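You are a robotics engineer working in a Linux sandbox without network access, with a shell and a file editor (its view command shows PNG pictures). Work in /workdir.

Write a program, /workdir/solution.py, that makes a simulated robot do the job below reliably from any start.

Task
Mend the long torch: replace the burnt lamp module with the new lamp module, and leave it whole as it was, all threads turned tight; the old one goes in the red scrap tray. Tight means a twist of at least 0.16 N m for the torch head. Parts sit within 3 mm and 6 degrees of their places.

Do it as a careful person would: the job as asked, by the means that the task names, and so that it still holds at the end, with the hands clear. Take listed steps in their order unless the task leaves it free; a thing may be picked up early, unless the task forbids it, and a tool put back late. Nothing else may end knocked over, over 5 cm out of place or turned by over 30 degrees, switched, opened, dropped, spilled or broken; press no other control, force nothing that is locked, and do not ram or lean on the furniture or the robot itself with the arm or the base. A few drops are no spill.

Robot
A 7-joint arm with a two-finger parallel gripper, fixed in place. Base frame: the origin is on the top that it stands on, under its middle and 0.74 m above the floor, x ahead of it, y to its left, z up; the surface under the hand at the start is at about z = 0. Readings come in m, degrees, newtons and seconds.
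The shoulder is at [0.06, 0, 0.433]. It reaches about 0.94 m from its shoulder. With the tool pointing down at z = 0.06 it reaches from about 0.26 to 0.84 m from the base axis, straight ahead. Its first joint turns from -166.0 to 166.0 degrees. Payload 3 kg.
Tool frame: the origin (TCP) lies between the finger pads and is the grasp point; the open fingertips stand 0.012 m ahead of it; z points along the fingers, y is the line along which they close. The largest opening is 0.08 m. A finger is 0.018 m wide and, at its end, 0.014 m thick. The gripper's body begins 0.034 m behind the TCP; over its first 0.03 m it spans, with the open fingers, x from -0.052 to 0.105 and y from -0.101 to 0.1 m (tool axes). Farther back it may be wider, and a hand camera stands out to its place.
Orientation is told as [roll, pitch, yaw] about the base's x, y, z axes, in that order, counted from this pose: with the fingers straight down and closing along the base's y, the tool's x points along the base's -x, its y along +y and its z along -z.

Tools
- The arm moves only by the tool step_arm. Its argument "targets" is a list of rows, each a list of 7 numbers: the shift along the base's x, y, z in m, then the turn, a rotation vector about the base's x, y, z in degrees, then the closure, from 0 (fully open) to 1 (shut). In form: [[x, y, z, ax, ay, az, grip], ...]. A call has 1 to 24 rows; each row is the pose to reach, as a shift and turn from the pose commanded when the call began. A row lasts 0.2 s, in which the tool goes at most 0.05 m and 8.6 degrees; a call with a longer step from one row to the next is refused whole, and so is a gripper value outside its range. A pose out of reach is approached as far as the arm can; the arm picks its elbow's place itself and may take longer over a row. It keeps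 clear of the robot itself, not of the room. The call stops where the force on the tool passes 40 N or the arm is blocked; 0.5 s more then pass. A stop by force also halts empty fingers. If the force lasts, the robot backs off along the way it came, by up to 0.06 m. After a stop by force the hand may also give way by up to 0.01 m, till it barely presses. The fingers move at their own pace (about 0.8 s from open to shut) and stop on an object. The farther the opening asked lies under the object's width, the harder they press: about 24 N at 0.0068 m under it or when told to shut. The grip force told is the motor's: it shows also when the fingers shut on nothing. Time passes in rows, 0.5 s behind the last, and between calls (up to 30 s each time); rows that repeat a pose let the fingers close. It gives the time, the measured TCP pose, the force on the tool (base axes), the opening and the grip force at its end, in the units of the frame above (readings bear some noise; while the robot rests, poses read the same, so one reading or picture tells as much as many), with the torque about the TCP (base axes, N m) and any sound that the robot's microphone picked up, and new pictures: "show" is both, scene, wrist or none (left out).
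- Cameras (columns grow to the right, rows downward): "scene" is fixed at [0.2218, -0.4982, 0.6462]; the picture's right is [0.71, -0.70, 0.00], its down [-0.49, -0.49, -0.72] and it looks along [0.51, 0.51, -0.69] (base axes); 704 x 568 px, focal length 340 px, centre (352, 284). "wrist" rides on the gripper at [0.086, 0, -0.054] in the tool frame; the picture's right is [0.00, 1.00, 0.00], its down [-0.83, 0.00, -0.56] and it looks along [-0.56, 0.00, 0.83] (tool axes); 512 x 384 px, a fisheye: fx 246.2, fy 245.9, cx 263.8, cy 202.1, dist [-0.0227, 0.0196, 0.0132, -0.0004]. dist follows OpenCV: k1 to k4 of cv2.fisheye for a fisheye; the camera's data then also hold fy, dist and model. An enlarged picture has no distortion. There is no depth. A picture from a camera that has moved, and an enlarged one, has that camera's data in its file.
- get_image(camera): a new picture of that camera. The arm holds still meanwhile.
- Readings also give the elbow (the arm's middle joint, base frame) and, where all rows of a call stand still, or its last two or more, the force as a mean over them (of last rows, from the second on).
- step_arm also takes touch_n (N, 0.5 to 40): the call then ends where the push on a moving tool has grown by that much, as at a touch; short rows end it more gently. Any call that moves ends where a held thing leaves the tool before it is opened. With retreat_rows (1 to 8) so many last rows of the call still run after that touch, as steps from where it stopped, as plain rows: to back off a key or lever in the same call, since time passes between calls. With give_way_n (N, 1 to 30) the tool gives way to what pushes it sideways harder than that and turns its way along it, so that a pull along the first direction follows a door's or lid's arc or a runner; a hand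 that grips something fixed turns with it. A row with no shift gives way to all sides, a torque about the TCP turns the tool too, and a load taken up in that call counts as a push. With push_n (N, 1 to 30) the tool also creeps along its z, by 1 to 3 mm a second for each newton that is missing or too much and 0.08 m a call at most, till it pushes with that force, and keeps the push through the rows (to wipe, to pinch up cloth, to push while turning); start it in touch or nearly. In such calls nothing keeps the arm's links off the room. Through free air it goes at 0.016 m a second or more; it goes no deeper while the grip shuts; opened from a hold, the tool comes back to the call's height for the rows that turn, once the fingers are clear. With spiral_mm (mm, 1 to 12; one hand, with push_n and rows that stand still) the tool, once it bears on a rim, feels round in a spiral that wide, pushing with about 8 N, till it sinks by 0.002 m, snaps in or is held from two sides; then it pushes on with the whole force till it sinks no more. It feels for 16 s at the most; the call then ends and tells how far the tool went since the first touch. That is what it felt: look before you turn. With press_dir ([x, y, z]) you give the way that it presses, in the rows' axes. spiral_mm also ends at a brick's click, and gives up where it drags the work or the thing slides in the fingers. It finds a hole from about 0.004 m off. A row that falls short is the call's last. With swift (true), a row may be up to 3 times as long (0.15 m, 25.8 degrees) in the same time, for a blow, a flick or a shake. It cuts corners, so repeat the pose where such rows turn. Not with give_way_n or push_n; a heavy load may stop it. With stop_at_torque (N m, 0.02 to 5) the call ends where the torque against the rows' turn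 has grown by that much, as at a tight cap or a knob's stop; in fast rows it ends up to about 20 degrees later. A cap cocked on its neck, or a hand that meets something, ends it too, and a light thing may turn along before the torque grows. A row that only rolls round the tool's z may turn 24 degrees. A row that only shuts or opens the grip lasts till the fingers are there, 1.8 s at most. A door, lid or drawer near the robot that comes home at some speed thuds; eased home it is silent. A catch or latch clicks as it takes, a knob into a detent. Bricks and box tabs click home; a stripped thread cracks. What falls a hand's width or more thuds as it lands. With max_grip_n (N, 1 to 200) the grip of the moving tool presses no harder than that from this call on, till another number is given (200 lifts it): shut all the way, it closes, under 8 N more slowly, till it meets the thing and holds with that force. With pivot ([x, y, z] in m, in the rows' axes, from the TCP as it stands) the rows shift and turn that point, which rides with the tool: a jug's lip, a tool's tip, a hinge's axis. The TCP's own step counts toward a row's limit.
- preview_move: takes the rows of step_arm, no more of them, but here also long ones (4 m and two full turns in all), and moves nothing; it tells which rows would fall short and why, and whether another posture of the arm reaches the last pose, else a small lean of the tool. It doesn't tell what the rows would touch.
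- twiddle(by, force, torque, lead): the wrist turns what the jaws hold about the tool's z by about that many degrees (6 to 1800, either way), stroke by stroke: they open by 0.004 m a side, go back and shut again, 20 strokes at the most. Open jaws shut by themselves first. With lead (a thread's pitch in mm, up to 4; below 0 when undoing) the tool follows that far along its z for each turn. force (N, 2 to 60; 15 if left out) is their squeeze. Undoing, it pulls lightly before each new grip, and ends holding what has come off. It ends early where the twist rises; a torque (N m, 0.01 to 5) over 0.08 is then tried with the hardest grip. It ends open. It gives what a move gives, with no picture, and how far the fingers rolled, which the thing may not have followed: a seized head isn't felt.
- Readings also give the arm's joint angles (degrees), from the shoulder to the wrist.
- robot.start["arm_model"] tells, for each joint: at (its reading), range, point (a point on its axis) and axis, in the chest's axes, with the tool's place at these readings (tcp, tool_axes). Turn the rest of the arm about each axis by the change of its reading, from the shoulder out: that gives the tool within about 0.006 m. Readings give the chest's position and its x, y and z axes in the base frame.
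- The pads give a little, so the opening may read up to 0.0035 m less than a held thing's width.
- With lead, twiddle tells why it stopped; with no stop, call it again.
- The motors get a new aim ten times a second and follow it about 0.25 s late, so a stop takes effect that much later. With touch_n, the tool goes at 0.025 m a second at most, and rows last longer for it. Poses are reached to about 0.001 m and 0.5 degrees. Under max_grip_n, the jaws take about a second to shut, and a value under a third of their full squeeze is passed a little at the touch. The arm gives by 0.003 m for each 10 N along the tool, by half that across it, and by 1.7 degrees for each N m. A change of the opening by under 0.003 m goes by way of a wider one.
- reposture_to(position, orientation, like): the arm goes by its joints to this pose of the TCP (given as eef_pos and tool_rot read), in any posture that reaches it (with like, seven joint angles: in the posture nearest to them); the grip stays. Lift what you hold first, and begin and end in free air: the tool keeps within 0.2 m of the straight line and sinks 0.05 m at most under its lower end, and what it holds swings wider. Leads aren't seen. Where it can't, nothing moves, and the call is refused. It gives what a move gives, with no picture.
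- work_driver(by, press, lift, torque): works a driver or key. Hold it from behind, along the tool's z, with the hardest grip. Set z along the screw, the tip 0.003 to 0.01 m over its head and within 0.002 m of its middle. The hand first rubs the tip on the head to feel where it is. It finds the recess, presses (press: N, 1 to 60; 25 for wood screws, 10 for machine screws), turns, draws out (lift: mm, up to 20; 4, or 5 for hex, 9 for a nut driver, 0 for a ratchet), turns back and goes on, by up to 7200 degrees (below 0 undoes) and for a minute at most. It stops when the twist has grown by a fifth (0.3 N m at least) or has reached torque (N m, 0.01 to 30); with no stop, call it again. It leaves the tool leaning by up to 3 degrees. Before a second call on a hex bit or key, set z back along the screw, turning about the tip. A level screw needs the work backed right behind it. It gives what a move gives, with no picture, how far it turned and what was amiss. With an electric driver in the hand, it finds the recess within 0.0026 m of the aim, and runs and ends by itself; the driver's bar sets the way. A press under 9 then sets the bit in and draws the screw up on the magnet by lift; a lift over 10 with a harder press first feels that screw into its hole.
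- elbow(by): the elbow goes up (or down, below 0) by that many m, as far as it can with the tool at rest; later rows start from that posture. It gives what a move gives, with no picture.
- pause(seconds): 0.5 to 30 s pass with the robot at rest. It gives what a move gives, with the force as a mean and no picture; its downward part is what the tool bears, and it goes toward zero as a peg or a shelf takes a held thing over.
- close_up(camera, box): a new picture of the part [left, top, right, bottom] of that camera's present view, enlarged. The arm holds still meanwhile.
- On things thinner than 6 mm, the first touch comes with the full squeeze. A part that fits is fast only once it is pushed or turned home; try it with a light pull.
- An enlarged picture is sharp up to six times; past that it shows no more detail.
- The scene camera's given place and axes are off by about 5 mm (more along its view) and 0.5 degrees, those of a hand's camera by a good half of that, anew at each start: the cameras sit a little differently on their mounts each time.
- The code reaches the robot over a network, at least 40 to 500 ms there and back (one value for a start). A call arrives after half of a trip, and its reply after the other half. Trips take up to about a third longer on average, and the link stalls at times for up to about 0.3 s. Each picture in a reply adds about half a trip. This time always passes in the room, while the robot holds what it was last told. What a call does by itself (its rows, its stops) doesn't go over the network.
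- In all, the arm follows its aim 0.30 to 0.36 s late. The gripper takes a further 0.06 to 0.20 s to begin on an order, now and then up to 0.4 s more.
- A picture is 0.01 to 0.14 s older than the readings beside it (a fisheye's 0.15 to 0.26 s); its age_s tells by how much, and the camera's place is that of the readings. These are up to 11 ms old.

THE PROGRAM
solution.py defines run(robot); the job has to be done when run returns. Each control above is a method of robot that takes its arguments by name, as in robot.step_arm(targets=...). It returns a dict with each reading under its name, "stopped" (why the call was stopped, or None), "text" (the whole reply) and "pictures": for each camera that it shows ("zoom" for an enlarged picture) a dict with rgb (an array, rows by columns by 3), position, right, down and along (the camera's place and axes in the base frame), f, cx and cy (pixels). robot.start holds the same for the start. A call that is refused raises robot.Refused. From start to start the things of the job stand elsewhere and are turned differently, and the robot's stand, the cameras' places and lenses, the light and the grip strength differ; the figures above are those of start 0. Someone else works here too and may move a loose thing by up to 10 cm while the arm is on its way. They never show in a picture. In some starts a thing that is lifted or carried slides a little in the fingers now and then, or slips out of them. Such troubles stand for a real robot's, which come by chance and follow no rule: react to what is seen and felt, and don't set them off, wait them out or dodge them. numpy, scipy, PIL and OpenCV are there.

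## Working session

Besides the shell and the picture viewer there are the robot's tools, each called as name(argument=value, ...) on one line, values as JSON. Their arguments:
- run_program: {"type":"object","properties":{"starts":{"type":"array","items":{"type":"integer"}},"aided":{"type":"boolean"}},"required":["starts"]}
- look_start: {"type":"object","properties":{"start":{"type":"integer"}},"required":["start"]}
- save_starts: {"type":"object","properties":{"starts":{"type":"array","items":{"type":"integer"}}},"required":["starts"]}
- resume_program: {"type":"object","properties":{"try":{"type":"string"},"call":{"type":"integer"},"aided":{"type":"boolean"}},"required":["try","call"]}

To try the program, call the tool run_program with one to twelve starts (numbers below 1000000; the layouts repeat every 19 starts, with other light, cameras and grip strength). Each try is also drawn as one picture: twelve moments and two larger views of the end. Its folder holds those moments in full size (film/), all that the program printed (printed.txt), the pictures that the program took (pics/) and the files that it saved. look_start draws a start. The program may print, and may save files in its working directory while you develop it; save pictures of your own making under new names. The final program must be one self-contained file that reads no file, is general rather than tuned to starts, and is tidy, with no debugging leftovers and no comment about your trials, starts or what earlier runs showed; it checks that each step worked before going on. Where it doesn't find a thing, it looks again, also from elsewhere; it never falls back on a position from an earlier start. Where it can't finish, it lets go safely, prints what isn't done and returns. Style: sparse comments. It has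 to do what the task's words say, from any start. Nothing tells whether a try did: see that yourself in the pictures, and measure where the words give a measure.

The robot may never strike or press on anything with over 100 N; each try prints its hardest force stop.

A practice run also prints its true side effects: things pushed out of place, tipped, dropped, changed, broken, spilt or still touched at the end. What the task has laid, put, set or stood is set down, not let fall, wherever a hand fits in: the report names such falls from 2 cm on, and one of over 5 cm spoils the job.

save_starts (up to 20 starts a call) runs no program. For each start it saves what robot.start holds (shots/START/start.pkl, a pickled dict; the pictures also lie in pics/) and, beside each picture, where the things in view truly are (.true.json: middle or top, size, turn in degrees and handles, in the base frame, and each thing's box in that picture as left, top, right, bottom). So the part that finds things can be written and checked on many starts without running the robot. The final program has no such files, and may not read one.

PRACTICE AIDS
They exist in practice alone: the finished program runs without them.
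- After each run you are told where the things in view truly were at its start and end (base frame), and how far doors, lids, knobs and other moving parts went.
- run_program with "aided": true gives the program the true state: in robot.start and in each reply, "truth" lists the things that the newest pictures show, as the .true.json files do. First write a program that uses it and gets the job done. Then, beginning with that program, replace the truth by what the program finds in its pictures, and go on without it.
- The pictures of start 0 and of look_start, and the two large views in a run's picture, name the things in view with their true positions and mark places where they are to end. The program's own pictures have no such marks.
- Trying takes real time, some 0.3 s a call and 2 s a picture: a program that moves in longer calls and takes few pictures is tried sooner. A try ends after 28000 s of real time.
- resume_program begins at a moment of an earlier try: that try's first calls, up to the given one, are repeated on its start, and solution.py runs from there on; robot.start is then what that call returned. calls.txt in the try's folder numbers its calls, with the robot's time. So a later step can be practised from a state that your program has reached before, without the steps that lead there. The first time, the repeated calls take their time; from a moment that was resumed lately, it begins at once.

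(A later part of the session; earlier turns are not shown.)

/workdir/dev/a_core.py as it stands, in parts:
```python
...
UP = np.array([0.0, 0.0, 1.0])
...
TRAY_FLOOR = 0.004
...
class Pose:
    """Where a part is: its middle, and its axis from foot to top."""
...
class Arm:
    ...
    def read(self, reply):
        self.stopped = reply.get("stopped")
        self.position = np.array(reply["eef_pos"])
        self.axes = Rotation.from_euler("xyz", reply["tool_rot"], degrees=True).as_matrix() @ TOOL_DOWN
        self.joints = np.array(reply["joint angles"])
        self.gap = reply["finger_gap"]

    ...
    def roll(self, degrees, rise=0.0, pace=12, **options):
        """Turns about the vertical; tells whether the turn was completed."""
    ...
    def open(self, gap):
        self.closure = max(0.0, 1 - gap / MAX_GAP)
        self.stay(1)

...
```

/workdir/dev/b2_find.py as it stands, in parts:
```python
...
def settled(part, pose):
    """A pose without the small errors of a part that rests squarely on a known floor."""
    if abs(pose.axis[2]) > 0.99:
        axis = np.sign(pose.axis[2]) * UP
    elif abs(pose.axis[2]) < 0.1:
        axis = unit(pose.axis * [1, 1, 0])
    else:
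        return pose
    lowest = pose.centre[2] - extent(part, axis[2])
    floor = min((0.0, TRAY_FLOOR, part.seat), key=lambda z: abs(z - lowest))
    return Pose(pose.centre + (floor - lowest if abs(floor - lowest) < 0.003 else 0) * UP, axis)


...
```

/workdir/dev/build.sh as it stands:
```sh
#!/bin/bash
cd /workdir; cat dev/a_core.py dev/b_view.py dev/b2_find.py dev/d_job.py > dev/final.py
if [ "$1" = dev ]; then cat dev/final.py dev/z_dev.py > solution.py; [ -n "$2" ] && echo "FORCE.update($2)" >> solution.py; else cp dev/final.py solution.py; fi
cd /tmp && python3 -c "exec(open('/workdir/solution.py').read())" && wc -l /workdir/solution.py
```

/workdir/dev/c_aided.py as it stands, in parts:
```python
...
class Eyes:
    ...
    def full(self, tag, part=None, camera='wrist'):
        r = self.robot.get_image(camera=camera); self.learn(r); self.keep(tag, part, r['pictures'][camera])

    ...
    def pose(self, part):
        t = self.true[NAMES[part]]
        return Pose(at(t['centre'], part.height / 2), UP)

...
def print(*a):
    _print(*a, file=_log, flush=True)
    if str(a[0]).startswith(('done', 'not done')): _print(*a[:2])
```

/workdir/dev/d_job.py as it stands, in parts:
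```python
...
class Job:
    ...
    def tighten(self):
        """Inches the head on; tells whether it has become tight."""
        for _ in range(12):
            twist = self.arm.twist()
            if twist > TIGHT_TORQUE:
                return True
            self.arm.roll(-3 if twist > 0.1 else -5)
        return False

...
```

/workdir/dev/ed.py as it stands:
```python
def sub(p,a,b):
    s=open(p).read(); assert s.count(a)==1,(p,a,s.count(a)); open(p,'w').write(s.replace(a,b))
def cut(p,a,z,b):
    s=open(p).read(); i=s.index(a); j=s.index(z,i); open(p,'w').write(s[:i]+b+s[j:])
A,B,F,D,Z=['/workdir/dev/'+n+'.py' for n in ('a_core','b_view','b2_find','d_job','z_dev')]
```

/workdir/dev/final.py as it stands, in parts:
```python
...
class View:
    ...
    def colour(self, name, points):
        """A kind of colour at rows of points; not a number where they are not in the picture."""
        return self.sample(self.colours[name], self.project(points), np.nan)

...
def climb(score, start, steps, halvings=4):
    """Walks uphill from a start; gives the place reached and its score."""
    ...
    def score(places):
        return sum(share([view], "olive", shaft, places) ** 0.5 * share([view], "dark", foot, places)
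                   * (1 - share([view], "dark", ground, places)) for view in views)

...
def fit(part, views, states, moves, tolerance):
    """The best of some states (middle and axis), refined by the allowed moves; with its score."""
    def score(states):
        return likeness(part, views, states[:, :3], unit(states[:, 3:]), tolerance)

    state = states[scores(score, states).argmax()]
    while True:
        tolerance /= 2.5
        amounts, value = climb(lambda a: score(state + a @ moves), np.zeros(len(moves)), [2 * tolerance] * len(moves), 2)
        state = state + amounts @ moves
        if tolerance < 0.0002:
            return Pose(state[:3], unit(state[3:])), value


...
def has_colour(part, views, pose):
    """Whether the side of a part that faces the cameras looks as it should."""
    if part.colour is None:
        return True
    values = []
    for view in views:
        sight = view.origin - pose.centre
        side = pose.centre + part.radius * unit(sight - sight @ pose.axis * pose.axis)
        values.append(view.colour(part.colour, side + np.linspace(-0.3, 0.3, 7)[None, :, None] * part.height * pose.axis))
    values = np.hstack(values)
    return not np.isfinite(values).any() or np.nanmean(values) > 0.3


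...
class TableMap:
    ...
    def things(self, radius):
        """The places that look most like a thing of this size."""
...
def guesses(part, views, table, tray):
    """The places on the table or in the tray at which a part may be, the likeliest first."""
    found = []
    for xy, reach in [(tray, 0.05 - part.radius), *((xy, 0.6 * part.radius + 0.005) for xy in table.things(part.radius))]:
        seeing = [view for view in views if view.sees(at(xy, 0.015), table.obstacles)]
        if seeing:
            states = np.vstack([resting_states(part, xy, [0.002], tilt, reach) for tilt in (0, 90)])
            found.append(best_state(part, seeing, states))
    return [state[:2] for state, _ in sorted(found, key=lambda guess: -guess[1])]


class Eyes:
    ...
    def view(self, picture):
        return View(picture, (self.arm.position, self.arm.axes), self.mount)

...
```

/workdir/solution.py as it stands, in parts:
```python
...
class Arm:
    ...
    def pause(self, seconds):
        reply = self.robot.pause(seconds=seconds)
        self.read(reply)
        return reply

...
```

View /workdir/runs/013_start65/film.png

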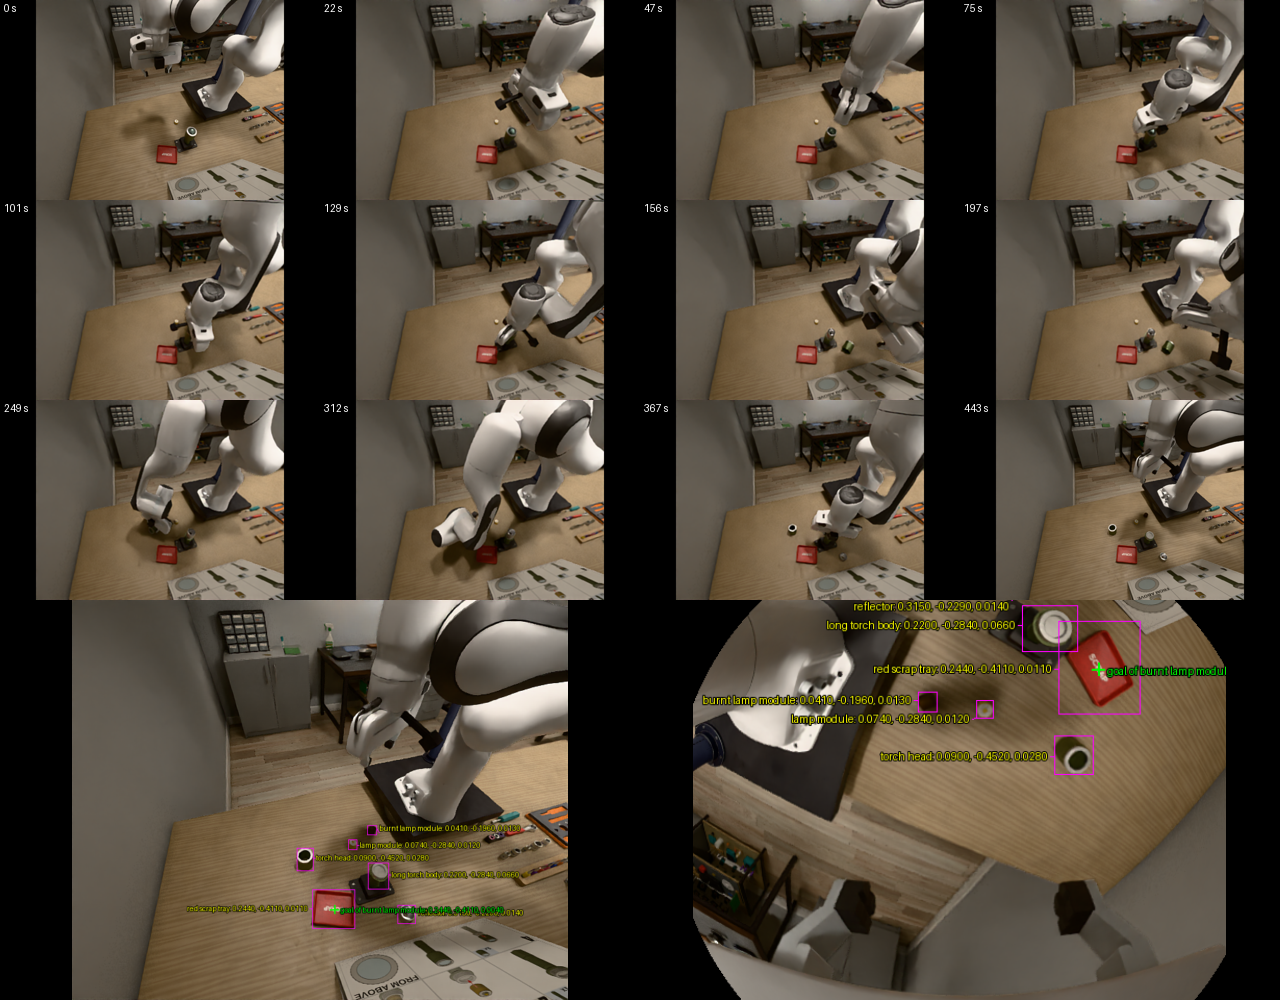

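```bash
cd /workdir/runs; for s in 48 50 51 60 61 63 64 66 71 73; do echo == $s; cut -c1-170 013_start$s/log.txt | grep -v "force on the tool changed" | grep -E "stop:|SEARCH|FOUND|FORCED|inspected False|put on|set down|REFUSED|NOT BARE|twist|cpu|q 0\.[0-3]" | grep -v "   free " | grep -v "torque grew"| sed -e 's/; the commanded.*//' | awk '{ if ($2=="twist") {tw=tw" "$3} else print } END {print "twists", tw}'; done
```

```text
== 48
145s set down True [301.7, 203.0] lean -0
180s set down True [101.3, 343.4] lean -1
212s set down True [466.7, 298.9] lean 0
251s put on neck True
284s put on new lamp module True
407s put on reflector True
410s cpu 41
twists  0.00 0.14 0.17 0.26 0.28
== 50
153s set down True [161.9, -302.9] lean -0
194s set down True [316.4, -157.0] lean -1
242s set down True [287.5, -502.8] lean 0
251s   nearby #29 new lamp module [275.3, -376.4, 11.4] tilt 0 dir 0 q 0.08 true [0.223, -0.395, 0.012] tilt 0 yaw 161.0
251s SEARCH new lamp module [281.3, -387.8, 11.4]
286s FOUND new lamp module [223.1, -395.2, 8.3] tilt 0 dir 0 true [0.223, -0.395, 0.012] tilt 0 yaw 161.0
329s put on neck True
385s put on new lamp module True
504s put on reflector True
508s cpu 58
twists  -0.01 0.19 0.19 0.27
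== 51
149s set down True [199.0, 319.8] lean -0
186s set down True [494.0, 319.8] lean 0
217s set down True [409.8, 181.0] lean 0
288s put on neck True
320s put on new lamp module True
444s put on reflector True
447s cpu 50
twists  -0.01 0.19 0.24 0.26 0.30
== 60
165s set down True [249.0, 319.9] lean 0
193s    stop: the held thing left the tool
197s SEARCH reflector [517.0, 296.4, 149.9]
240s FOUND reflector [540.8, 285.8, 18.7] tilt 90 dir -23 true [0.541, 0.286, 0.019] tilt 90 yaw 67.0
283s set down True [534.3, 265.1] lean 45
322s set down True [397.5, 214.9] lean 0
364s put on neck True
404s put on new lamp module True
546s put on reflector True
551s cpu 46
twists  0.01 0.13 0.19 0.26 0.27
== 61
163s set down True [226.3, -270.3] lean -0
206s set down True [486.3, -270.3] lean -0
248s set down True [358.6, -209.4] lean 0
279s FORCED DROP new lamp module [470.4, -98.3]
288s SEARCH new lamp module [471.5, -98.4, 199.6]
325s   inspected False None true [0.436, -0.125, 0.013] tilt 90 yaw 128.0
354s FOUND new lamp module [436.7, -124.8, 12.8] tilt 90 dir -142 true [0.436, -0.125, 0.013] tilt 90 yaw 128.0
378s   NOT BARE [494.9, -125.2]
378s   NOT BARE [516.6, -137.7]
378s   NOT BARE [577.2, -125.5]
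378s   NOT BARE [538.2, -150.2]
378s   NOT BARE [553.7, -117.0]
378s   NOT BARE [559.9, -162.7]
407s   nearby #42 new lamp module [577.6, -172.0, 11.4] tilt 0 dir 0 q 0.20 true [0.575, -0.172, 0.013] tilt 90 yaw 106.0
430s set down True [581.5, -175.2] lean 45
430s put on neck False
448s   NOT BARE [494.9, -125.2]
448s   NOT BARE [516.6, -137.7]
448s   NOT BARE [577.2, -125.5]
448s   NOT BARE [538.2, -150.2]
448s   NOT BARE [553.7, -117.0]
448s   NOT BARE [559.9, -162.7]
469s set down True [581.5, -175.2] lean 45
469s put on neck False
526s put on neck True
568s put on new lamp module True
709s put on reflector True
713s cpu 76
twists  0.01 0.05 0.19 0.19 0.24 0.65
== 63
143s set down True [299.2, 320.0] lean -0
170s FORCED DROP reflector [539.2, 380.2]
179s SEARCH reflector [539.1, 380.2, 200.4]
212s FOUND reflector [538.7, 167.1, 14.0] tilt 0 dir 0 true [0.539, 0.167, 0.014] tilt 0 yaw 14.0
248s set down True [567.1, 343.5] lean 1
281s set down True [714.7, 351.5] lean 0
327s put on neck True
363s put on new lamp module True
510s put on reflector True
513s cpu 50
twists  -0.17 0.14 0.19 0.17 0.24 0.25 0.28
== 64
170s FORCED DROP torch head [411.6, -94.8]
180s SEARCH torch head [411.6, -94.6, 199.9]
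229s FOUND torch head [569.6, -191.0, 24.3] tilt 90 dir 61 true [0.57, -0.191, 0.025] tilt 90 yaw -29.0
307s   nearby #26 torch head [381.2, 52.9, 27.5] tilt 0 dir 0 q 0.11 true [0.385, 0.063, 0.024] tilt 90 yaw -23.0
338s set down True [375.2, 57.7] lean -25
411s   nearby #35 torch head [374.2, 54.5, 27.5] tilt 0 dir 0 q 0.13 true [0.376, 0.064, 0.025] tilt 90 yaw -20.0
441s set down True [375.2, 57.7] lean -25
489s set down True [402.5, -100.1] lean -25
532s set down True [411.0, 58.3] lean -0
572s set down True [489.5, -237.1] lean 0
616s put on neck True
624s   nearby #59 reflector [423.8, 47.9, 14.0] tilt 0 dir 0 q 0.09 true [0.353, 0.139, 0.014] tilt 0 yaw 12.0
624s SEARCH reflector [411.0, 57.9, 14.0]
661s FOUND reflector [354.0, 138.8, 14.0] tilt 0 dir 0 true [0.353, 0.139, 0.014] tilt 0 yaw 12.0
710s put on new lamp module True
853s put on reflector True
858s cpu 158
twists  -0.00 0.21 0.22 0.24 0.29
== 66
150s    stop: the held thing left the tool
153s SEARCH torch head [365.7, 113.3, 229.8]
187s FOUND torch head [394.4, 103.0, 27.5] tilt 0 dir 0 true [0.394, 0.103, 0.028] tilt 0 yaw -19.0
228s set down True [384.2, 109.9] lean -0
271s set down True [251.2, 243.3] lean -1
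310s set down True [530.4, 140.4] lean 0
339s FORCED DROP new lamp module [434.5, 276.7]
348s SEARCH new lamp module [434.1, 276.5, 200.0]
389s   inspected False None true [0.517, 0.338, 0.013] tilt 90 yaw 162.0
416s FOUND new lamp module [517.8, 339.4, 12.8] tilt 90 dir -107 true [0.517, 0.338, 0.013] tilt 90 yaw 162.0
437s   NOT BARE [439.2, 315.1]
437s   NOT BARE [487.6, 306.7]
463s set down True [615.6, 260.7] lean 45
463s put on neck False
505s put on neck True
547s    stop: stopped in row 3: it sank and bears again, or is held from two sides
552s put on new lamp module True
687s put on reflector True
691s cpu 74
twists  -0.02 0.13 0.13 0.24 0.30
== 71
163s set down True [199.0, 319.9] lean 0
202s set down True [389.0, 415.1] lean -0
233s set down True [545.5, 268.9] lean 0
270s put on neck True
306s put on new lamp module True
445s put on reflector True
449s cpu 37
twists  0.01 0.19 0.24 0.24 0.28
== 73
180s set down True [110.0, -334.1] lean -0
225s set down True [315.3, -279.1] lean -0
262s set down True [260.5, -490.1] lean 0
304s put on neck True
351s put on new lamp module True
502s put on reflector True
507s cpu 33
twists  0.04 0.17 0.23 0.25 0.29
```

```bash
cd /workdir/runs; tail -32 013_start61/calls.txt | cut -c1-220; tail -14 013_start61/log.txt | cut -c1-200; echo; cut -c1-190 013_start50/log.txt | grep -A22 "SEARCH"; echo; cut -c1-190 013_start61/log.txt | grep -A34 "SEARCH" 
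```

```text
337 670.3 s step_arm
338 672.4 s step_arm
339 678.0 s step_arm
340 679.1 s step_arm
341 680.4 s pause
342 681.5 s pause
343 682.6 s pause
344 683.7 s step_arm
345 684.8 s pause
346 686.0 s pause
347 687.1 s pause
348 688.1 s step_arm
349 689.2 s pause
350 690.4 s pause
351 691.6 s pause
352 692.6 s step_arm
353 693.8 s pause
354 694.9 s pause
355 696.2 s pause
356 697.2 s step_arm
357 698.3 s pause
358 699.5 s pause
359 700.6 s pause
360 701.8 s step_arm
361 702.9 s pause
362 704.0 s pause
363 705.2 s pause
364 707.2 s step_arm
365 709.4 s step_arm
366 709.6 s close_up
367 711.6 s step_arm
368 713.2 s step_arm
600s   held #64 torch head moved [-0.6, 0.0, 0.8] [356.9, -45.8, 241.6] tilt 0 dir -144 q 0.74 true [0.356, -0.046, 0.243] tilt 0 yaw -56.0
606s   held #65 torch head moved [0.2, -0.0, -0.1] [356.9, -45.9, 194.8] tilt 0 dir -144 q 0.70 true [0.357, -0.046, 0.196] tilt 0 yaw -56.0
614s    stop: stopped in row 4: the force on the tool changed by as much as was asked; the commanded pos [-1.7, 0.7, -1.6]
614s   touched [0.2, 0.4, 8.0]
679s    stop: stopped in row 3: the torque grew by the amount asked; the commanded pose is now the measu [-0.5, -0.6, 0.0]
683s   twist 0.01
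687s   twist 0.05
692s   twist 0.19
696s   twist 0.19
701s   twist 0.24
705s   twist 0.65
709s   bezel #66 [356.2, -45.3, 164.0] tilt 0 dir 0 q 0.80
709s put on reflector True
713s cpu 76

251s SEARCH new lamp module [281.3, -387.8, 11.4]
265s   tray #32 [286.7, -500.6] 42 q 0.62 [0.288, -0.499, 0.004]
265s   guesses #32 [[224.3, -394.2], [286.7, -503.1], [311.7, -179.5]] true [0.223, -0.395, 0.012] tilt 0 yaw 161.0
286s     free #35 3 [223.1, -395.2, 8.3] tilt 3 dir 137 q 0.58
286s     free #35 3 [222.5, -396.7, 8.8] tilt 14 dir 63 q 0.53
286s     free #35 3 [222.5, -396.4, 8.8] tilt 12 dir 56 q 0.53
286s     free #35 3 [223.7, -395.1, 13.6] tilt 77 dir 62 q 0.22
286s     free #35 3 [223.2, -396.6, 10.4] tilt 97 dir 162 q 0.21
286s   WRONG COLOUR new lamp module
286s     marks 0.33 [223.1, -395.2, 8.3] tilt 0 dir 0
286s     marks 0.00 [223.1, -395.2, 8.3] tilt 180 dir -180
286s   inspected True [223.1, -395.2, 8.3] tilt 0 dir 0 true [0.223, -0.395, 0.012] tilt 0 yaw 161.0
286s FOUND new lamp module [223.1, -395.2, 8.3] tilt 0 dir 0 true [0.223, -0.395, 0.012] tilt 0 yaw 161.0
286s grasp new lamp module turn 140 lean 0 slanted False gap 0.042
297s   nearby #36 new lamp module [223.8, -393.6, 8.3] tilt 0 dir 0 q 0.57 true [0.223, -0.395, 0.012] tilt 0 yaw 161.0
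307s close new lamp module True 0.0249
316s   nearby #37 neck [269.8, -283.4, 118.8] tilt 0 dir 0 q 0.61 true [0.27, -0.284, 0.066] tilt 0 yaw -87.0
316s   held #38 new lamp module moved [1.6, -0.0, -0.1] [268.6, -283.5, 186.0] tilt 0 dir 123 q 0.63 true [0.268, -0.284, 0.188] tilt 0 yaw 70.0
322s   held #39 new lamp module moved [0.1, -0.0, -0.1] [270.2, -283.0, 138.8] tilt 0 dir 136 q 0.61 true [0.27, -0.283, 0.14] tilt 0 yaw 70.0
325s    stop: stopped in row 8: the force on the tool changed by as much as was asked; the commanded pos [0.2, -1.2, 1.1]
325s   touched [0.3, -0.3, 3.7]
329s   nearby #40 new lamp module [270.3, -284.4, 127.4] tilt 0 dir 0 q 0.68 true [0.27, -0.284, 0.128] tilt 0 yaw 70.0
329s put on neck True

288s SEARCH new lamp module [471.5, -98.4, 199.6]
304s   tray #30 [359.3, -209.4] 63 q 0.66 [0.359, -0.21, 0.004]
304s   guesses #30 [[359.3, -209.4], [438.5, -125.4], [715.8, 62.4]] true [0.436, -0.125, 0.013] tilt 90 yaw 128.0
325s     free #33 3 [358.4, -210.3, 15.1] tilt 2 dir 78 q 0.61
325s     free #33 3 [358.7, -211.6, 15.8] tilt 9 dir 101 q 0.53
325s     free #33 3 [358.7, -211.5, 15.7] tilt 8 dir 103 q 0.53
325s     free #33 3 [358.6, -210.8, 13.9] tilt 78 dir -74 q 0.25
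325s     free #33 3 [358.6, -212.3, 16.1] tilt 107 dir 10 q 0.24
325s   inspected False None true [0.436, -0.125, 0.013] tilt 90 yaw 128.0
343s     free #36 3 [438.6, -127.3, 7.7] tilt 3 dir -99 q 0.24
343s     free #36 3 [436.7, -126.0, 12.6] tilt 9 dir -33 q 0.29
343s     free #36 3 [436.4, -123.9, 14.0] tilt 52 dir -59 q 0.26
343s     free #36 3 [436.7, -126.8, 18.4] tilt 57 dir 128 q 0.28
343s     free #36 3 [436.6, -124.7, 13.3] tilt 91 dir 38 q 0.50
354s     free #37 4 [436.7, -124.8, 13.0] tilt 91 dir 38 q 0.54
354s     marks 0.00 [436.7, -124.8, 12.8] tilt 90 dir 38
354s     marks 0.43 [436.7, -124.8, 12.8] tilt 90 dir -142
354s   inspected True [436.7, -124.8, 12.8] tilt 90 dir -142 true [0.436, -0.125, 0.013] tilt 90 yaw 128.0
354s FOUND new lamp module [436.7, -124.8, 12.8] tilt 90 dir -142 true [0.436, -0.125, 0.013] tilt 90 yaw 128.0
354s grasp new lamp module turn 44 lean 30 slanted True gap 0.042
365s   nearby #38 new lamp module [436.8, -124.6, 12.8] tilt 90 dir -142 q 0.47 true [0.436, -0.125, 0.013] tilt 90 yaw 128.0
374s close new lamp module True 0.0248
378s   held #39 new lamp module moved [-0.1, 0.0, -1.0] [449.9, -119.7, 49.5] tilt 91 dir -154 q 0.43 true [0.45, -0.12, 0.049] tilt 90 yaw 120.0
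378s   NOT BARE [494.9, -125.2]
378s   NOT BARE [516.6, -137.7]
378s   NOT BARE [577.2, -125.5]
378s   NOT BARE [538.2, -150.2]
378s   NOT BARE [553.7, -117.0]
378s   NOT BARE [559.9, -162.7]
397s   held #41 new lamp module moved [-0.5, -0.0, 0.2] [581.5, -175.2, 84.5] tilt 75 dir -168 q 0.43 true [0.581, -0.175, 0.085] tilt 75 yaw 140.0
403s    stop: stopped in row 6: the force on the tool changed by as much as was asked; the commanded pos [0.5, 0.2, 0.2]
403s   touched [0.1, 0.4, 12.2]
407s   nearby #42 new lamp module [577.6, -172.0, 11.4] tilt 0 dir 0 q 0.20 true [0.575, -0.172, 0.013] tilt 90 yaw 106.0
422s     free #45 3 [576.5, -172.3, 11.7] tilt 6 dir -157 q 0.28
422s     free #45 3 [575.4, -169.1, 12.4] tilt 22 dir -89 q 0.25
```

```bash
cd /workdir/dev; python3 - <<'E'
exec(open('/workdir/dev/ed.py').read())
sub(F,'''    floor = min((0.0, TRAY_FLOOR, part.seat), key=lambda z: abs(z - lowest))
    return Pose(pose.centre + (floor - lowest if abs(floor - lowest) < 0.003 else 0) * UP, axis)''',
'''    error = min((lowest - floor for floor in (0.0, TRAY_FLOOR, part.seat)), key=abs)
    return Pose(pose.centre - (error if abs(error) < 0.003 or lowest < 0 else 0) * UP, axis)''')
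sub(D,'''        for _ in range(12):
            twist = self.arm.twist()''','''        for _ in range(16):
            twist = self.arm.twist()''')
sub(D,"self.arm.roll(-3 if twist > 0.1 else -5)","self.arm.roll(-2 if twist > 0.15 else -3 if twist > 0.08 else -5)")
E
./build.sh; awk 'length>120 {print FILENAME": "FNR": "length}' a_core.py b_view.py b2_find.py d_job.py; python3 -m pyflakes final.py 2>&1 | head; python3 - <<'E'
import re,ast
src=open('/workdir/dev/final.py').read(); t=ast.parse(src)
names=[n.name for n in ast.walk(t) if isinstance(n,(ast.FunctionDef,ast.ClassDef))]+[x.id for n in t.body if isinstance(n,ast.Assign) for tg in n.targets for x in ast.walk(tg) if isinstance(x,ast.Name)]
print([n for n in names if len(re.findall(r'\b'+n+r'\b',src))<2])
E
```

```text
1484 /workdir/solution.py
b2_find.py: 139: 121
b2_find.py: 202: 122
b2_find.py: 297: 122
python3.13: No module named pyflakes
['__post_init__']
```

```bash
cd /workdir/dev; python3 - <<'E'
exec(open('/workdir/dev/ed.py').read())
sub(F,'''        amounts, value = climb(lambda a: score(state + a @ moves), np.zeros(len(moves)), [2 * tolerance] * len(moves), 2)
''','''        steps = np.full(len(moves), 2 * tolerance)
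        amounts, value = climb(lambda a: score(state + a @ moves), np.zeros(len(moves)), steps, 2)
''')
sub(F,'''        values.append(view.colour(part.colour, side + np.linspace(-0.3, 0.3, 7)[None, :, None] * part.height * pose.axis))
''','''        line = side + np.linspace(-0.3, 0.3, 7)[None, :, None] * part.height * pose.axis
        values.append(view.colour(part.colour, line))
''')
sub(F,'''    found = []
    for xy, reach in [(tray, 0.05 - part.radius), *((xy, 0.6 * part.radius + 0.005) for xy in table.things(part.radius))]:
''','''    found, things = [], table.things(part.radius)
    for xy, reach in [(tray, 0.05 - part.radius), *((xy, 0.6 * part.radius + 0.005) for xy in things)]:
''')
E
./build.sh; awk 'length>120' final.py
```

```text
1486 /workdir/solution.py
```

run_program(starts=[101,102,103,104,105,106,107,108,109,110,111,112])

```text
start 101: the program ran to its end; ended at 904 s after 502 calls; force stops 0; side effects: none; picture: runs/014_start101/film.png
truly, at the start (base frame, m): lamp module middle [0.446, 0.248, 0.012], turned -48.0 degrees; reflector middle [0.434, 0.32, 0.146], turned 0.0 degrees; torch head middle [0.434, 0.32, 0.14], turned 0.0 degrees; burnt lamp module middle [0.434, 0.32, 0.128], turned 0.0 degrees; scrap tray top [0.712, 0.351, 0.004], turned 23.0 degrees; long torch body middle [0.434, 0.32, 0.066], turned 0.0 degrees; leaflet middle [0.428, 0.565, 0.133], turned -1.0 degrees; yellow collar bit middle [-0.014, 0.425, 0.033], turned 0.0 degrees
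truly, at the end (base frame, m): lamp module middle [0.435, 0.32, 0.128], turned 25.0 degrees; reflector middle [0.435, 0.32, 0.146], turned 9.0 degrees; torch head middle [0.434, 0.32, 0.14], turned 138.0 degrees; burnt lamp module middle [0.707, 0.347, 0.016], turned -4.0 degrees; scrap tray top [0.712, 0.351, 0.004], turned 23.0 degrees; long torch body middle [0.434, 0.32, 0.066], turned -3.0 degrees; leaflet middle [0.428, 0.565, 0.133], turned -1.0 degrees; red scrap tray middle [0.712, 0.351, 0.011], turned 23.0 degrees
The torch is mended.

start 102: the program ran to its end; ended at 419 s after 248 calls; force stops 0; side effects: none; picture: runs/014_start102/film.png
truly, at the start (base frame, m): lamp module middle [0.615, -0.15, 0.012], turned 52.0 degrees; reflector middle [0.498, -0.045, 0.146], turned -45.0 degrees; torch head middle [0.498, -0.045, 0.14], turned -45.0 degrees; burnt lamp module middle [0.498, -0.045, 0.128], turned -45.0 degrees; scrap tray top [0.488, -0.234, 0.004], turned -37.0 degrees; leaflet middle [0.681, 0.09, 0.133], turned -37.0 degrees; long torch body middle [0.498, -0.045, 0.066], turned -45.0 degrees
truly, at the end (base frame, m): lamp module middle [0.498, -0.045, 0.128], turned 70.0 degrees; reflector middle [0.497, -0.045, 0.146], turned 48.0 degrees; torch head middle [0.498, -0.045, 0.14], turned -59.0 degrees; burnt lamp module middle [0.488, -0.232, 0.016], turned -54.0 degrees; scrap tray top [0.488, -0.234, 0.004], turned -37.0 degrees; long torch body middle [0.498, -0.045, 0.066], turned -49.0 degrees; leaflet middle [0.681, 0.09, 0.133], turned -37.0 degrees; red scrap tray middle [0.488, -0.234, 0.011], turned -37.0 degrees
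The torch is mended.

start 103: the program ran to its end; ended at 502 s after 251 calls; force stops 0; side effects: none; picture: runs/014_start103/film.png
truly, at the start (base frame, m): lamp module middle [0.074, -0.284, 0.012], turned -173.0 degrees; reflector middle [0.22, -0.284, 0.146], turned -90.0 degrees; torch head middle [0.22, -0.284, 0.14], turned -90.0 degrees; burnt lamp module middle [0.22, -0.284, 0.128], turned -90.0 degrees; scrap tray top [0.244, -0.411, 0.004], turned -111.0 degrees; leaflet middle [0.466, -0.243, 0.133], turned -93.0 degrees; long torch body middle [0.22, -0.284, 0.066], turned -90.0 degrees
truly, at the end (base frame, m): lamp module middle [0.22, -0.283, 0.128], turned -141.0 degrees; reflector middle [0.22, -0.283, 0.146], turned -74.0 degrees; torch head middle [0.22, -0.284, 0.14], turned -98.0 degrees; burnt lamp module middle [0.245, -0.41, 0.016], turned -92.0 degrees; scrap tray top [0.244, -0.411, 0.004], turned -111.0 degrees; long torch body middle [0.22, -0.284, 0.066], turned -93.0 degrees; leaflet middle [0.466, -0.243, 0.133], turned -93.0 degrees; red scrap tray middle [0.244, -0.411, 0.011], turned -111.0 degrees
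The torch is mended.

start 104: the program ran to its end; ended at 457 s after 244 calls; force stops 0; side effects: none; picture: runs/014_start104/film.png
truly, at the start (base frame, m): lamp module middle [0.456, 0.301, 0.012], turned 18.0 degrees; reflector middle [0.384, 0.22, 0.146], turned 0.0 degrees; torch head middle [0.384, 0.22, 0.14], turned 0.0 degrees; burnt lamp module middle [0.384, 0.22, 0.128], turned 0.0 degrees; scrap tray top [0.53, 0.142, 0.004], turned 147.0 degrees; red scrap tray middle [0.53, 0.142, 0.011], turned 147.0 degrees; long torch body middle [0.384, 0.22, 0.066], turned 0.0 degrees
truly, at the end (base frame, m): lamp module middle [0.384, 0.22, 0.128], turned 8.0 degrees; reflector middle [0.383, 0.219, 0.146], turned -138.0 degrees; torch head middle [0.384, 0.22, 0.14], turned -27.0 degrees; burnt lamp module middle [0.529, 0.142, 0.016], turned -14.0 degrees; scrap tray top [0.53, 0.142, 0.004], turned 147.0 degrees; long torch body middle [0.384, 0.22, 0.066], turned -4.0 degrees; leaflet middle [0.35, 0.461, 0.133], turned 1.0 degrees; red scrap tray middle [0.53, 0.142, 0.011], turned 147.0 degrees
The torch is mended.

start 105: the program ran to its end; ended at 549 s after 278 calls; force stops 0; side effects: none; picture: runs/014_start105/film.png
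truly, at the start (base frame, m): lamp module middle [0.282, 0.387, 0.012], turned 12.0 degrees; reflector middle [0.234, 0.32, 0.146], turned 0.0 degrees; torch head middle [0.234, 0.32, 0.14], turned 0.0 degrees; burnt lamp module middle [0.234, 0.32, 0.128], turned 0.0 degrees; scrap tray top [0.466, 0.297, 0.004], turned -154.0 degrees; leaflet middle [0.276, 0.561, 0.133], turned -4.0 degrees; long torch body middle [0.234, 0.32, 0.066], turned 0.0 degrees
truly, at the end (base frame, m): lamp module middle [0.234, 0.319, 0.128], turned 6.0 degrees; reflector middle [0.233, 0.319, 0.146], turned -20.0 degrees; torch head middle [0.234, 0.32, 0.14], turned -11.0 degrees; burnt lamp module middle [0.468, 0.299, 0.016], turned -12.0 degrees; scrap tray top [0.466, 0.297, 0.004], turned -154.0 degrees; long torch body middle [0.234, 0.32, 0.066], turned -4.0 degrees; leaflet middle [0.276, 0.561, 0.133], turned -4.0 degrees; red scrap tray middle [0.466, 0.297, 0.011], turned -154.0 degrees
The torch is mended.

start 106: the program ran to its end; ended at 436 s after 243 calls; force stops 0; side effects: none; picture: runs/014_start106/film.png
truly, at the start (base frame, m): lamp module middle [0.483, -0.089, 0.012], turned 177.0 degrees; reflector middle [0.427, -0.116, 0.146], turned -45.0 degrees; torch head middle [0.427, -0.116, 0.14], turned -45.0 degrees; burnt lamp module middle [0.427, -0.116, 0.128], turned -45.0 degrees; scrap tray top [0.544, -0.188, 0.004], turned -10.0 degrees; long torch body middle [0.427, -0.116, 0.066], turned -45.0 degrees; leaflet middle [0.65, 0.004, 0.133], turned -48.0 degrees; red scrap tray middle [0.544, -0.188, 0.011], turned -10.0 degrees
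truly, at the end (base frame, m): lamp module middle [0.427, -0.116, 0.128], turned 128.0 degrees; reflector middle [0.426, -0.117, 0.146], turned -23.0 degrees; torch head middle [0.427, -0.116, 0.14], turned -53.0 degrees; burnt lamp module middle [0.543, -0.188, 0.016], turned -115.0 degrees; scrap tray top [0.544, -0.188, 0.004], turned -10.0 degrees; long torch body middle [0.427, -0.116, 0.066], turned -48.0 degrees; leaflet middle [0.65, 0.004, 0.133], turned -48.0 degrees; red scrap tray middle [0.544, -0.188, 0.011], turned -10.0 degrees
The torch is mended.

start 107: the program ran to its end; ended at 493 s after 250 calls; force stops 0; side effects: none; picture: runs/014_start107/film.png
truly, at the start (base frame, m): lamp module middle [0.281, -0.388, 0.012], turned 156.0 degrees; reflector middle [0.27, -0.284, 0.146], turned -90.0 degrees; torch head middle [0.27, -0.284, 0.14], turned -90.0 degrees; burnt lamp module middle [0.27, -0.284, 0.128], turned -90.0 degrees; scrap tray top [0.288, -0.499, 0.004], turned 43.0 degrees; long torch body middle [0.27, -0.284, 0.066], turned -90.0 degrees; leaflet middle [0.494, -0.312, 0.133], turned -92.0 degrees; red scrap tray middle [0.288, -0.499, 0.011], turned 43.0 degrees
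truly, at the end (base frame, m): lamp module middle [0.27, -0.285, 0.128], turned 88.0 degrees; reflector middle [0.27, -0.285, 0.146], turned 38.0 degrees; torch head middle [0.27, -0.284, 0.14], turned -106.0 degrees; burnt lamp module middle [0.283, -0.497, 0.016], turned -99.0 degrees; scrap tray top [0.288, -0.5, 0.004], turned 43.0 degrees; long torch body middle [0.27, -0.284, 0.066], turned -93.0 degrees; leaflet middle [0.494, -0.312, 0.133], turned -92.0 degrees; red scrap tray middle [0.288, -0.5, 0.011], turned 43.0 degrees
The torch is mended.

start 108: the program ran to its end; ended at 471 s after 244 calls; force stops 0; side effects: none; picture: runs/014_start108/film.png
truly, at the start (base frame, m): lamp module middle [0.369, 0.403, 0.012], turned -80.0 degrees; reflector middle [0.334, 0.32, 0.146], turned 0.0 degrees; torch head middle [0.334, 0.32, 0.14], turned 0.0 degrees; burnt lamp module middle [0.334, 0.32, 0.128], turned 0.0 degrees; scrap tray top [0.411, 0.18, 0.004], turned -74.0 degrees; long torch body middle [0.334, 0.32, 0.066], turned 0.0 degrees; leaflet middle [0.426, 0.543, 0.133], turned 2.0 degrees; red scrap tray middle [0.411, 0.18, 0.011], turned -74.0 degrees
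truly, at the end (base frame, m): lamp module middle [0.335, 0.32, 0.128], turned -98.0 degrees; reflector middle [0.335, 0.321, 0.146], turned 14.0 degrees; torch head middle [0.334, 0.32, 0.14], turned 167.0 degrees; burnt lamp module middle [0.41, 0.181, 0.016], turned -19.0 degrees; scrap tray top [0.411, 0.18, 0.004], turned -74.0 degrees; long torch body middle [0.334, 0.32, 0.066], turned -1.0 degrees; leaflet middle [0.426, 0.543, 0.133], turned 2.0 degrees; red scrap tray middle [0.411, 0.18, 0.011], turned -74.0 degrees
The torch is mended.

start 109: the program ran to its end; ended at 435 s after 240 calls; force stops 0; side effects: none; picture: runs/014_start109/film.png
truly, at the start (base frame, m): lamp module middle [0.428, 0.192, 0.012], turned 65.0 degrees; reflector middle [0.334, 0.32, 0.146], turned 0.0 degrees; torch head middle [0.334, 0.32, 0.14], turned 0.0 degrees; scrap tray top [0.545, 0.267, 0.004], turned 28.0 degrees; long torch body middle [0.334, 0.32, 0.066], turned 0.0 degrees; leaflet middle [0.401, 0.574, 0.133], turned -2.0 degrees
truly, at the end (base frame, m): lamp module middle [0.335, 0.32, 0.128], turned 98.0 degrees; reflector middle [0.335, 0.32, 0.146], turned 16.0 degrees; torch head middle [0.334, 0.32, 0.14], turned 167.0 degrees; burnt lamp module middle [0.542, 0.266, 0.016], turned -2.0 degrees; scrap tray top [0.545, 0.267, 0.004], turned 28.0 degrees; long torch body middle [0.334, 0.32, 0.066], turned -2.0 degrees; leaflet middle [0.401, 0.574, 0.133], turned -2.0 degrees; red scrap tray middle [0.545, 0.267, 0.011], turned 28.0 degrees
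The torch is mended.

start 110: the program ran to its end; ended at 460 s after 244 calls; force stops 0; side effects: none; picture: runs/014_start110/film.png
truly, at the start (base frame, m): lamp module middle [0.663, 0.335, 0.012], turned 60.0 degrees; reflector middle [0.634, 0.27, 0.146], turned 0.0 degrees; torch head middle [0.634, 0.27, 0.14], turned 0.0 degrees; burnt lamp module middle [0.634, 0.27, 0.128], turned 0.0 degrees; scrap tray top [0.785, 0.297, 0.004], turned -176.0 degrees; yellow collar bit middle [0.186, 0.375, 0.033], turned 0.0 degrees; purple collar bit middle [0.16, 0.375, 0.033], turned 0.0 degrees; long torch body middle [0.634, 0.27, 0.066], turned 0.0 degrees; ten millimetre socket middle [0.175, 0.305, 0.014], turned 0.0 degrees; red collar bit middle [0.134, 0.375, 0.033], turned 0.0 degrees; short bit rail middle [0.15, 0.24, 0.011], turned 0.0 degrees; fourteen millimetre socket middle [0.135, 0.305, 0.014], turned 0.0 degrees; extension bar middle [0.16, 0.18, 0.027], turned 0.0 degrees; pink collar bit middle [0.108, 0.375, 0.033], turned 0.0 degrees; leaflet middle [0.644, 0.515, 0.133], turned 1.0 degrees; blue collar bit middle [0.082, 0.375, 0.033], turned 0.0 degrees
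truly, at the end (base frame, m): lamp module middle [0.635, 0.27, 0.128], turned 8.0 degrees; reflector middle [0.635, 0.27, 0.146], turned 88.0 degrees; torch head middle [0.634, 0.27, 0.14], turned -12.0 degrees; burnt lamp module middle [0.787, 0.296, 0.016], turned 80.0 degrees; scrap tray top [0.785, 0.297, 0.004], turned -176.0 degrees; long torch body middle [0.634, 0.27, 0.066], turned -4.0 degrees; leaflet middle [0.644, 0.515, 0.133], turned 1.0 degrees; red scrap tray middle [0.785, 0.297, 0.011], turned -176.0 degrees
The torch is mended.

start 111: the program ran to its end; ended at 410 s after 239 calls; force stops 0; side effects: none; picture: runs/014_start111/film.png
truly, at the start (base frame, m): lamp module middle [0.269, -0.619, 0.012], turned -78.0 degrees; reflector middle [0.22, -0.334, 0.146], turned -90.0 degrees; torch head middle [0.22, -0.334, 0.14], turned -90.0 degrees; scrap tray top [0.262, -0.489, 0.004], turned -46.0 degrees
truly, at the end (base frame, m): lamp module middle [0.22, -0.334, 0.128], turned -63.0 degrees; reflector middle [0.219, -0.334, 0.146], turned -78.0 degrees; torch head middle [0.22, -0.334, 0.14], turned -101.0 degrees; burnt lamp module middle [0.26, -0.489, 0.016], turned -50.0 degrees; scrap tray top [0.262, -0.489, 0.004], turned -46.0 degrees; long torch body middle [0.22, -0.334, 0.066], turned -93.0 degrees; leaflet middle [0.476, -0.341, 0.133], turned -89.0 degrees; red scrap tray middle [0.262, -0.489, 0.011], turned -46.0 degrees
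The torch is mended.

start 112: the program ran to its end; ended at 396 s after 242 calls; force stops 0; side effects: none; picture: runs/014_start112/film.png
truly, at the start (base frame, m): lamp module middle [0.514, 0.215, 0.012], turned -51.0 degrees; reflector middle [0.384, 0.22, 0.146], turned 0.0 degrees; torch head middle [0.384, 0.22, 0.14], turned 0.0 degrees; burnt lamp module middle [0.384, 0.22, 0.128], turned 0.0 degrees; scrap tray top [0.656, 0.206, 0.004], turned 160.0 degrees; long torch body middle [0.384, 0.22, 0.066], turned 0.0 degrees; leaflet middle [0.335, 0.447, 0.133], turned 3.0 degrees; red scrap tray middle [0.656, 0.206, 0.011], turned 160.0 degrees
truly, at the end (base frame, m): lamp module middle [0.384, 0.22, 0.128], turned -29.0 degrees; reflector middle [0.384, 0.221, 0.146], turned -139.0 degrees; torch head middle [0.384, 0.22, 0.14], turned -14.0 degrees; burnt lamp module middle [0.664, 0.203, 0.016], turned -12.0 degrees; scrap tray top [0.656, 0.206, 0.004], turned 160.0 degrees; long torch body middle [0.384, 0.22, 0.066], turned -4.0 degrees; leaflet middle [0.335, 0.447, 0.133], turned 3.0 degrees; red scrap tray middle [0.656, 0.206, 0.011], turned 160.0 degrees
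The torch is mended.
```

```bash
cd /workdir; cp solution.py dev/final_014.py; for s in 101 105 108 109 112; do tail -1 runs/014_start$s/calls.txt; done; ls runs/014_start101 runs/014_start101/film; ls runs/014_start101/pics | wc -l
cat > dev/probe.py <<'E'
import numpy as np
def run(robot):
    r = robot.pause(seconds=0.5)
    dz = 0.148 - r["eef_pos"][2]
    robot.step_arm(targets=[[0, 0, 0, 0, 0, 0, 0.1]])
    r = robot.step_arm(targets=[[0, 0, dz * min(k / 12, 1), 0, 0, 0, 0.1] for k in range(1, 15)])
    r = robot.step_arm(targets=[[0, 0, 0, 0, 0, 0, 1]], max_grip_n=40)
    print("gap", r["finger_gap"], r["eef_pos"])
    out = []
    for k in range(26):
        robot.step_arm(targets=[[0, 0, 0, 0, 0, 1.5, 1]])
        t = [robot.pause(seconds=0.5) for _ in range(4)]
        out.append(f"{np.mean([x['wrist_torque'][2] for x in t]):.2f}")
    print("undoing, 1.5 deg steps:", " ".join(out))
E
cp dev/probe.py solution.py
```

```text
500 904.4 s step_arm
278 549.1 s step_arm
244 470.6 s step_arm
240 434.6 s step_arm
242 396.0 s step_arm
runs/014_start101:
calls.txt
film
film.png
pics
printed.txt
solution.py

runs/014_start101/film:
00_0s.png
01_42s.png
02_73s.png
03_107s.png
04_146s.png
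05_206s.png
06_261s.png
07_386s.png
08_480s.png
09_661s.png
10_774s.png
11_904s.png
200
```

View /workdir/runs/014_start101/film.png

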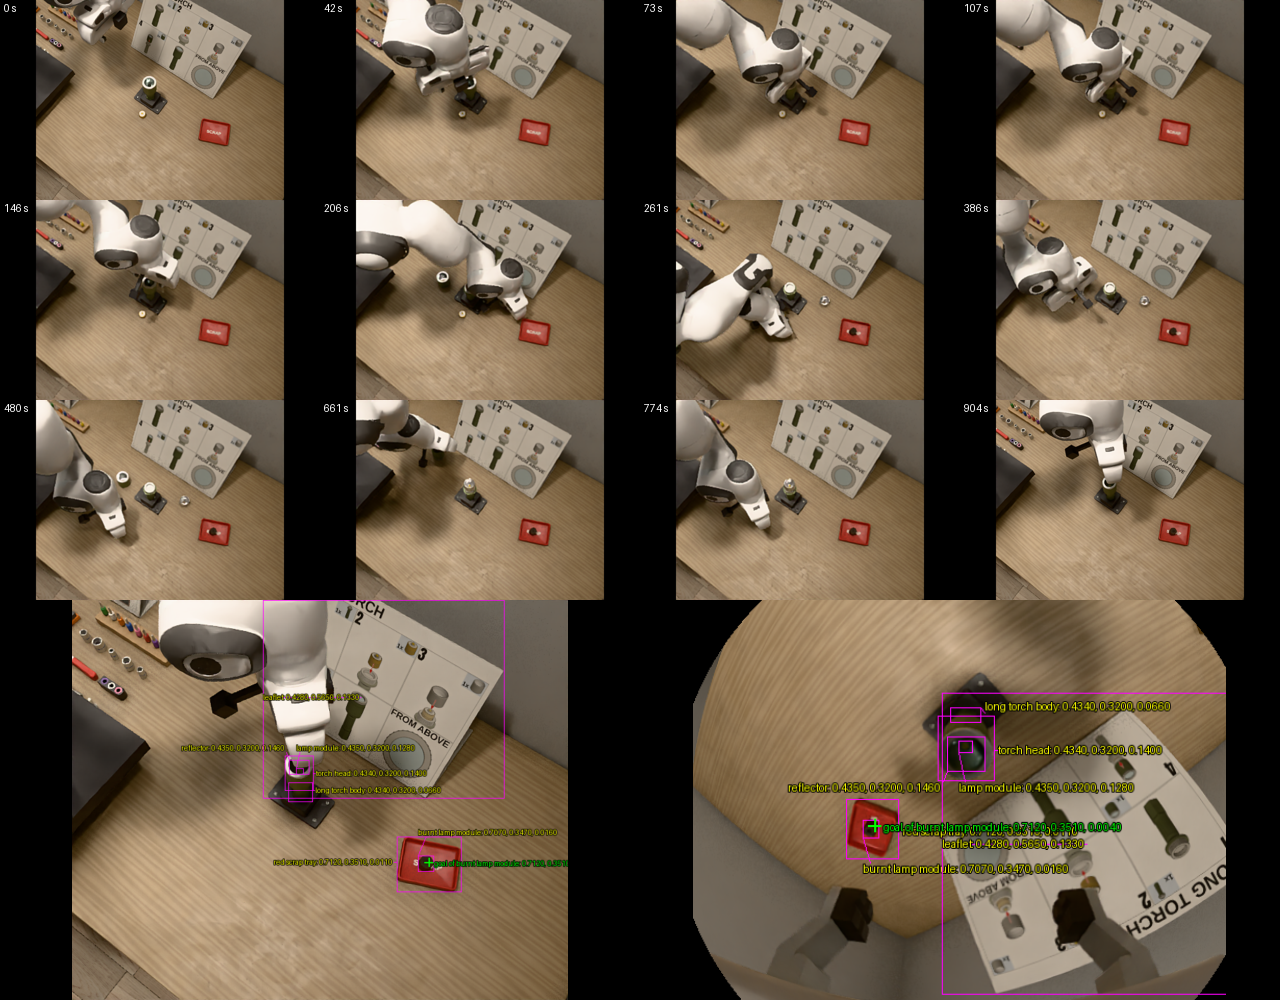

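resume_program(try="014_start108", call=244)

```text
start 108: the program ran to its end; ended at 630 s after 134 calls; force stops 0; side effects: torch head is still touched; picture: runs/015_start108/film.png
truly, at the start (base frame, m): lamp module middle [0.369, 0.403, 0.012], turned -80.0 degrees; reflector middle [0.334, 0.32, 0.146], turned 0.0 degrees; torch head middle [0.334, 0.32, 0.14], turned 0.0 degrees; burnt lamp module middle [0.334, 0.32, 0.128], turned 0.0 degrees; scrap tray top [0.411, 0.18, 0.004], turned -74.0 degrees; long torch body middle [0.334, 0.32, 0.066], turned 0.0 degrees; leaflet middle [0.426, 0.543, 0.133], turned 2.0 degrees; red scrap tray middle [0.411, 0.18, 0.011], turned -74.0 degrees
truly, at the end (base frame, m): reflector middle [0.334, 0.321, 0.146], turned 23.0 degrees; torch head middle [0.334, 0.32, 0.14], turned -156.0 degrees; burnt lamp module middle [0.41, 0.181, 0.016], turned -19.0 degrees; scrap tray top [0.411, 0.18, 0.004], turned -74.0 degrees; long torch body middle [0.334, 0.32, 0.066], turned 3.0 degrees; red scrap tray middle [0.411, 0.18, 0.011], turned -74.0 degrees; leaflet middle [0.426, 0.543, 0.133], turned 2.0 degrees
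gap 0.0485 [0.3327, 0.3207, 0.1522]
undoing, 1.5 deg steps: -0.02 -0.02 -0.14 -0.23 -0.19 -0.23 -0.18 -0.18 -0.18 -0.17 -0.16 -0.15 -0.13 -0.09 -0.08 -0.07 -0.06 -0.01 -0.03 -0.04 -0.02 -0.03 -0.04 -0.03 -0.02 -0.01
```

```bash
cd /workdir; ls runs/014_start101/pics | grep png | tr '\n' ' '; echo; grep -v -E "step_arm|pause|reposture" runs/014_start101/calls.txt | awk '{printf "%s:%d:%s ", $1,$2,substr($4,1,1)}'; head -3 runs/014_start101/calls.txt
```

```text
000_scene.png 000_wrist.png 003_wrist.png 004_zoom.png 008_wrist.png 009_zoom.png 013_wrist.png 014_zoom.png 018_wrist.png 019_zoom.png 022_zoom.png 026_zoom.png 030_zoom.png 034_zoom.png 038_zoom.png 041_zoom.png 089_zoom.png 093_zoom.png 096_zoom.png 113_zoom.png 117_wrist.png 118_zoom.png 124_zoom.png 130_zoom.png 138_zoom.png 141_wrist.png 142_zoom.png 148_zoom.png 152_zoom.png 164_wrist.png 165_zoom.png 170_zoom.png 176_zoom.png 191_wrist.png 194_wrist.png 197_wrist.png 201_zoom.png 204_zoom.png 207_zoom.png 211_zoom.png 214_zoom.png 217_zoom.png 221_zoom.png 226_zoom.png 235_zoom.png 240_wrist.png 241_zoom.png 246_zoom.png 249_zoom.png 253_zoom.png 256_zoom.png 259_zoom.png 264_zoom.png 271_zoom.png 282_wrist.png 283_zoom.png 288_zoom.png 293_zoom.png 305_wrist.png 309_wrist.png 312_wrist.png 315_zoom.png 318_zoom.png 321_zoom.png 326_zoom.png 337_zoom.png 338_zoom.png 342_zoom.png 348_zoom.png 352_zoom.png 363_zoom.png 364_zoom.png 367_zoom.png 373_zoom.png 377_zoom.png 391_wrist.png 394_wrist.png 397_wrist.png 400_zoom.png 403_zoom.png 406_zoom.png 411_zoom.png 419_zoom.png 424_wrist.png 425_zoom.png 431_zoom.png 435_zoom.png 438_zoom.png 441_zoom.png 444_zoom.png 449_zoom.png 459_zoom.png 470_wrist.png 471_zoom.png 476_zoom.png 482_zoom.png 492_zoom.png 493_zoom.png 497_zoom.png 551_zoom.png 
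3:4:g 4:4:c 7:8:g 8:9:c 11:13:g 12:14:c 15:19:g 16:19:c 19:23:c 22:28:c 25:34:c 28:42:c 31:47:c 34:52:c 71:128:c 74:133:c 77:138:c 91:164:c 95:170:g 96:171:c 101:179:c 106:185:c 113:196:c 116:200:g 117:200:c 122:209:c 126:213:c 136:229:g 137:229:c 142:239:c 147:254:c 160:275:g 163:280:g 166:285:g 169:294:c 172:298:c 175:303:c 178:310:c 181:315:c 184:320:c 187:331:c 192:343:c 200:355:c 204:390:g 205:390:c 210:399:c 213:404:c 216:409:c 219:414:c 222:424:c 226:430:c 233:440:c 242:465:g 243:465:c 248:474:c 252:481:c 264:500:g 267:505:g 270:510:g 273:519:c 276:523:c 279:528:c 283:539:c 294:555:c 295:556:c 299:561:c 304:568:c 308:573:c 319:589:c 320:589:c 323:593:c 328:600:c 332:605:c 345:627:g 348:632:g 351:637:g 354:642:c 357:647:c 360:652:c 364:660:c 372:673:c 377:688:g 378:688:c 383:697:c 387:703:c 390:708:c 393:713:c 396:718:c 401:729:c 410:743:c 420:758:g 421:758:c 426:767:c 431:774:c 441:790:c 442:790:c 446:795:c 498:901:c 1 2.8 s reposture_to
2 4.1 s step_arm
3 4.1 s get_image
```

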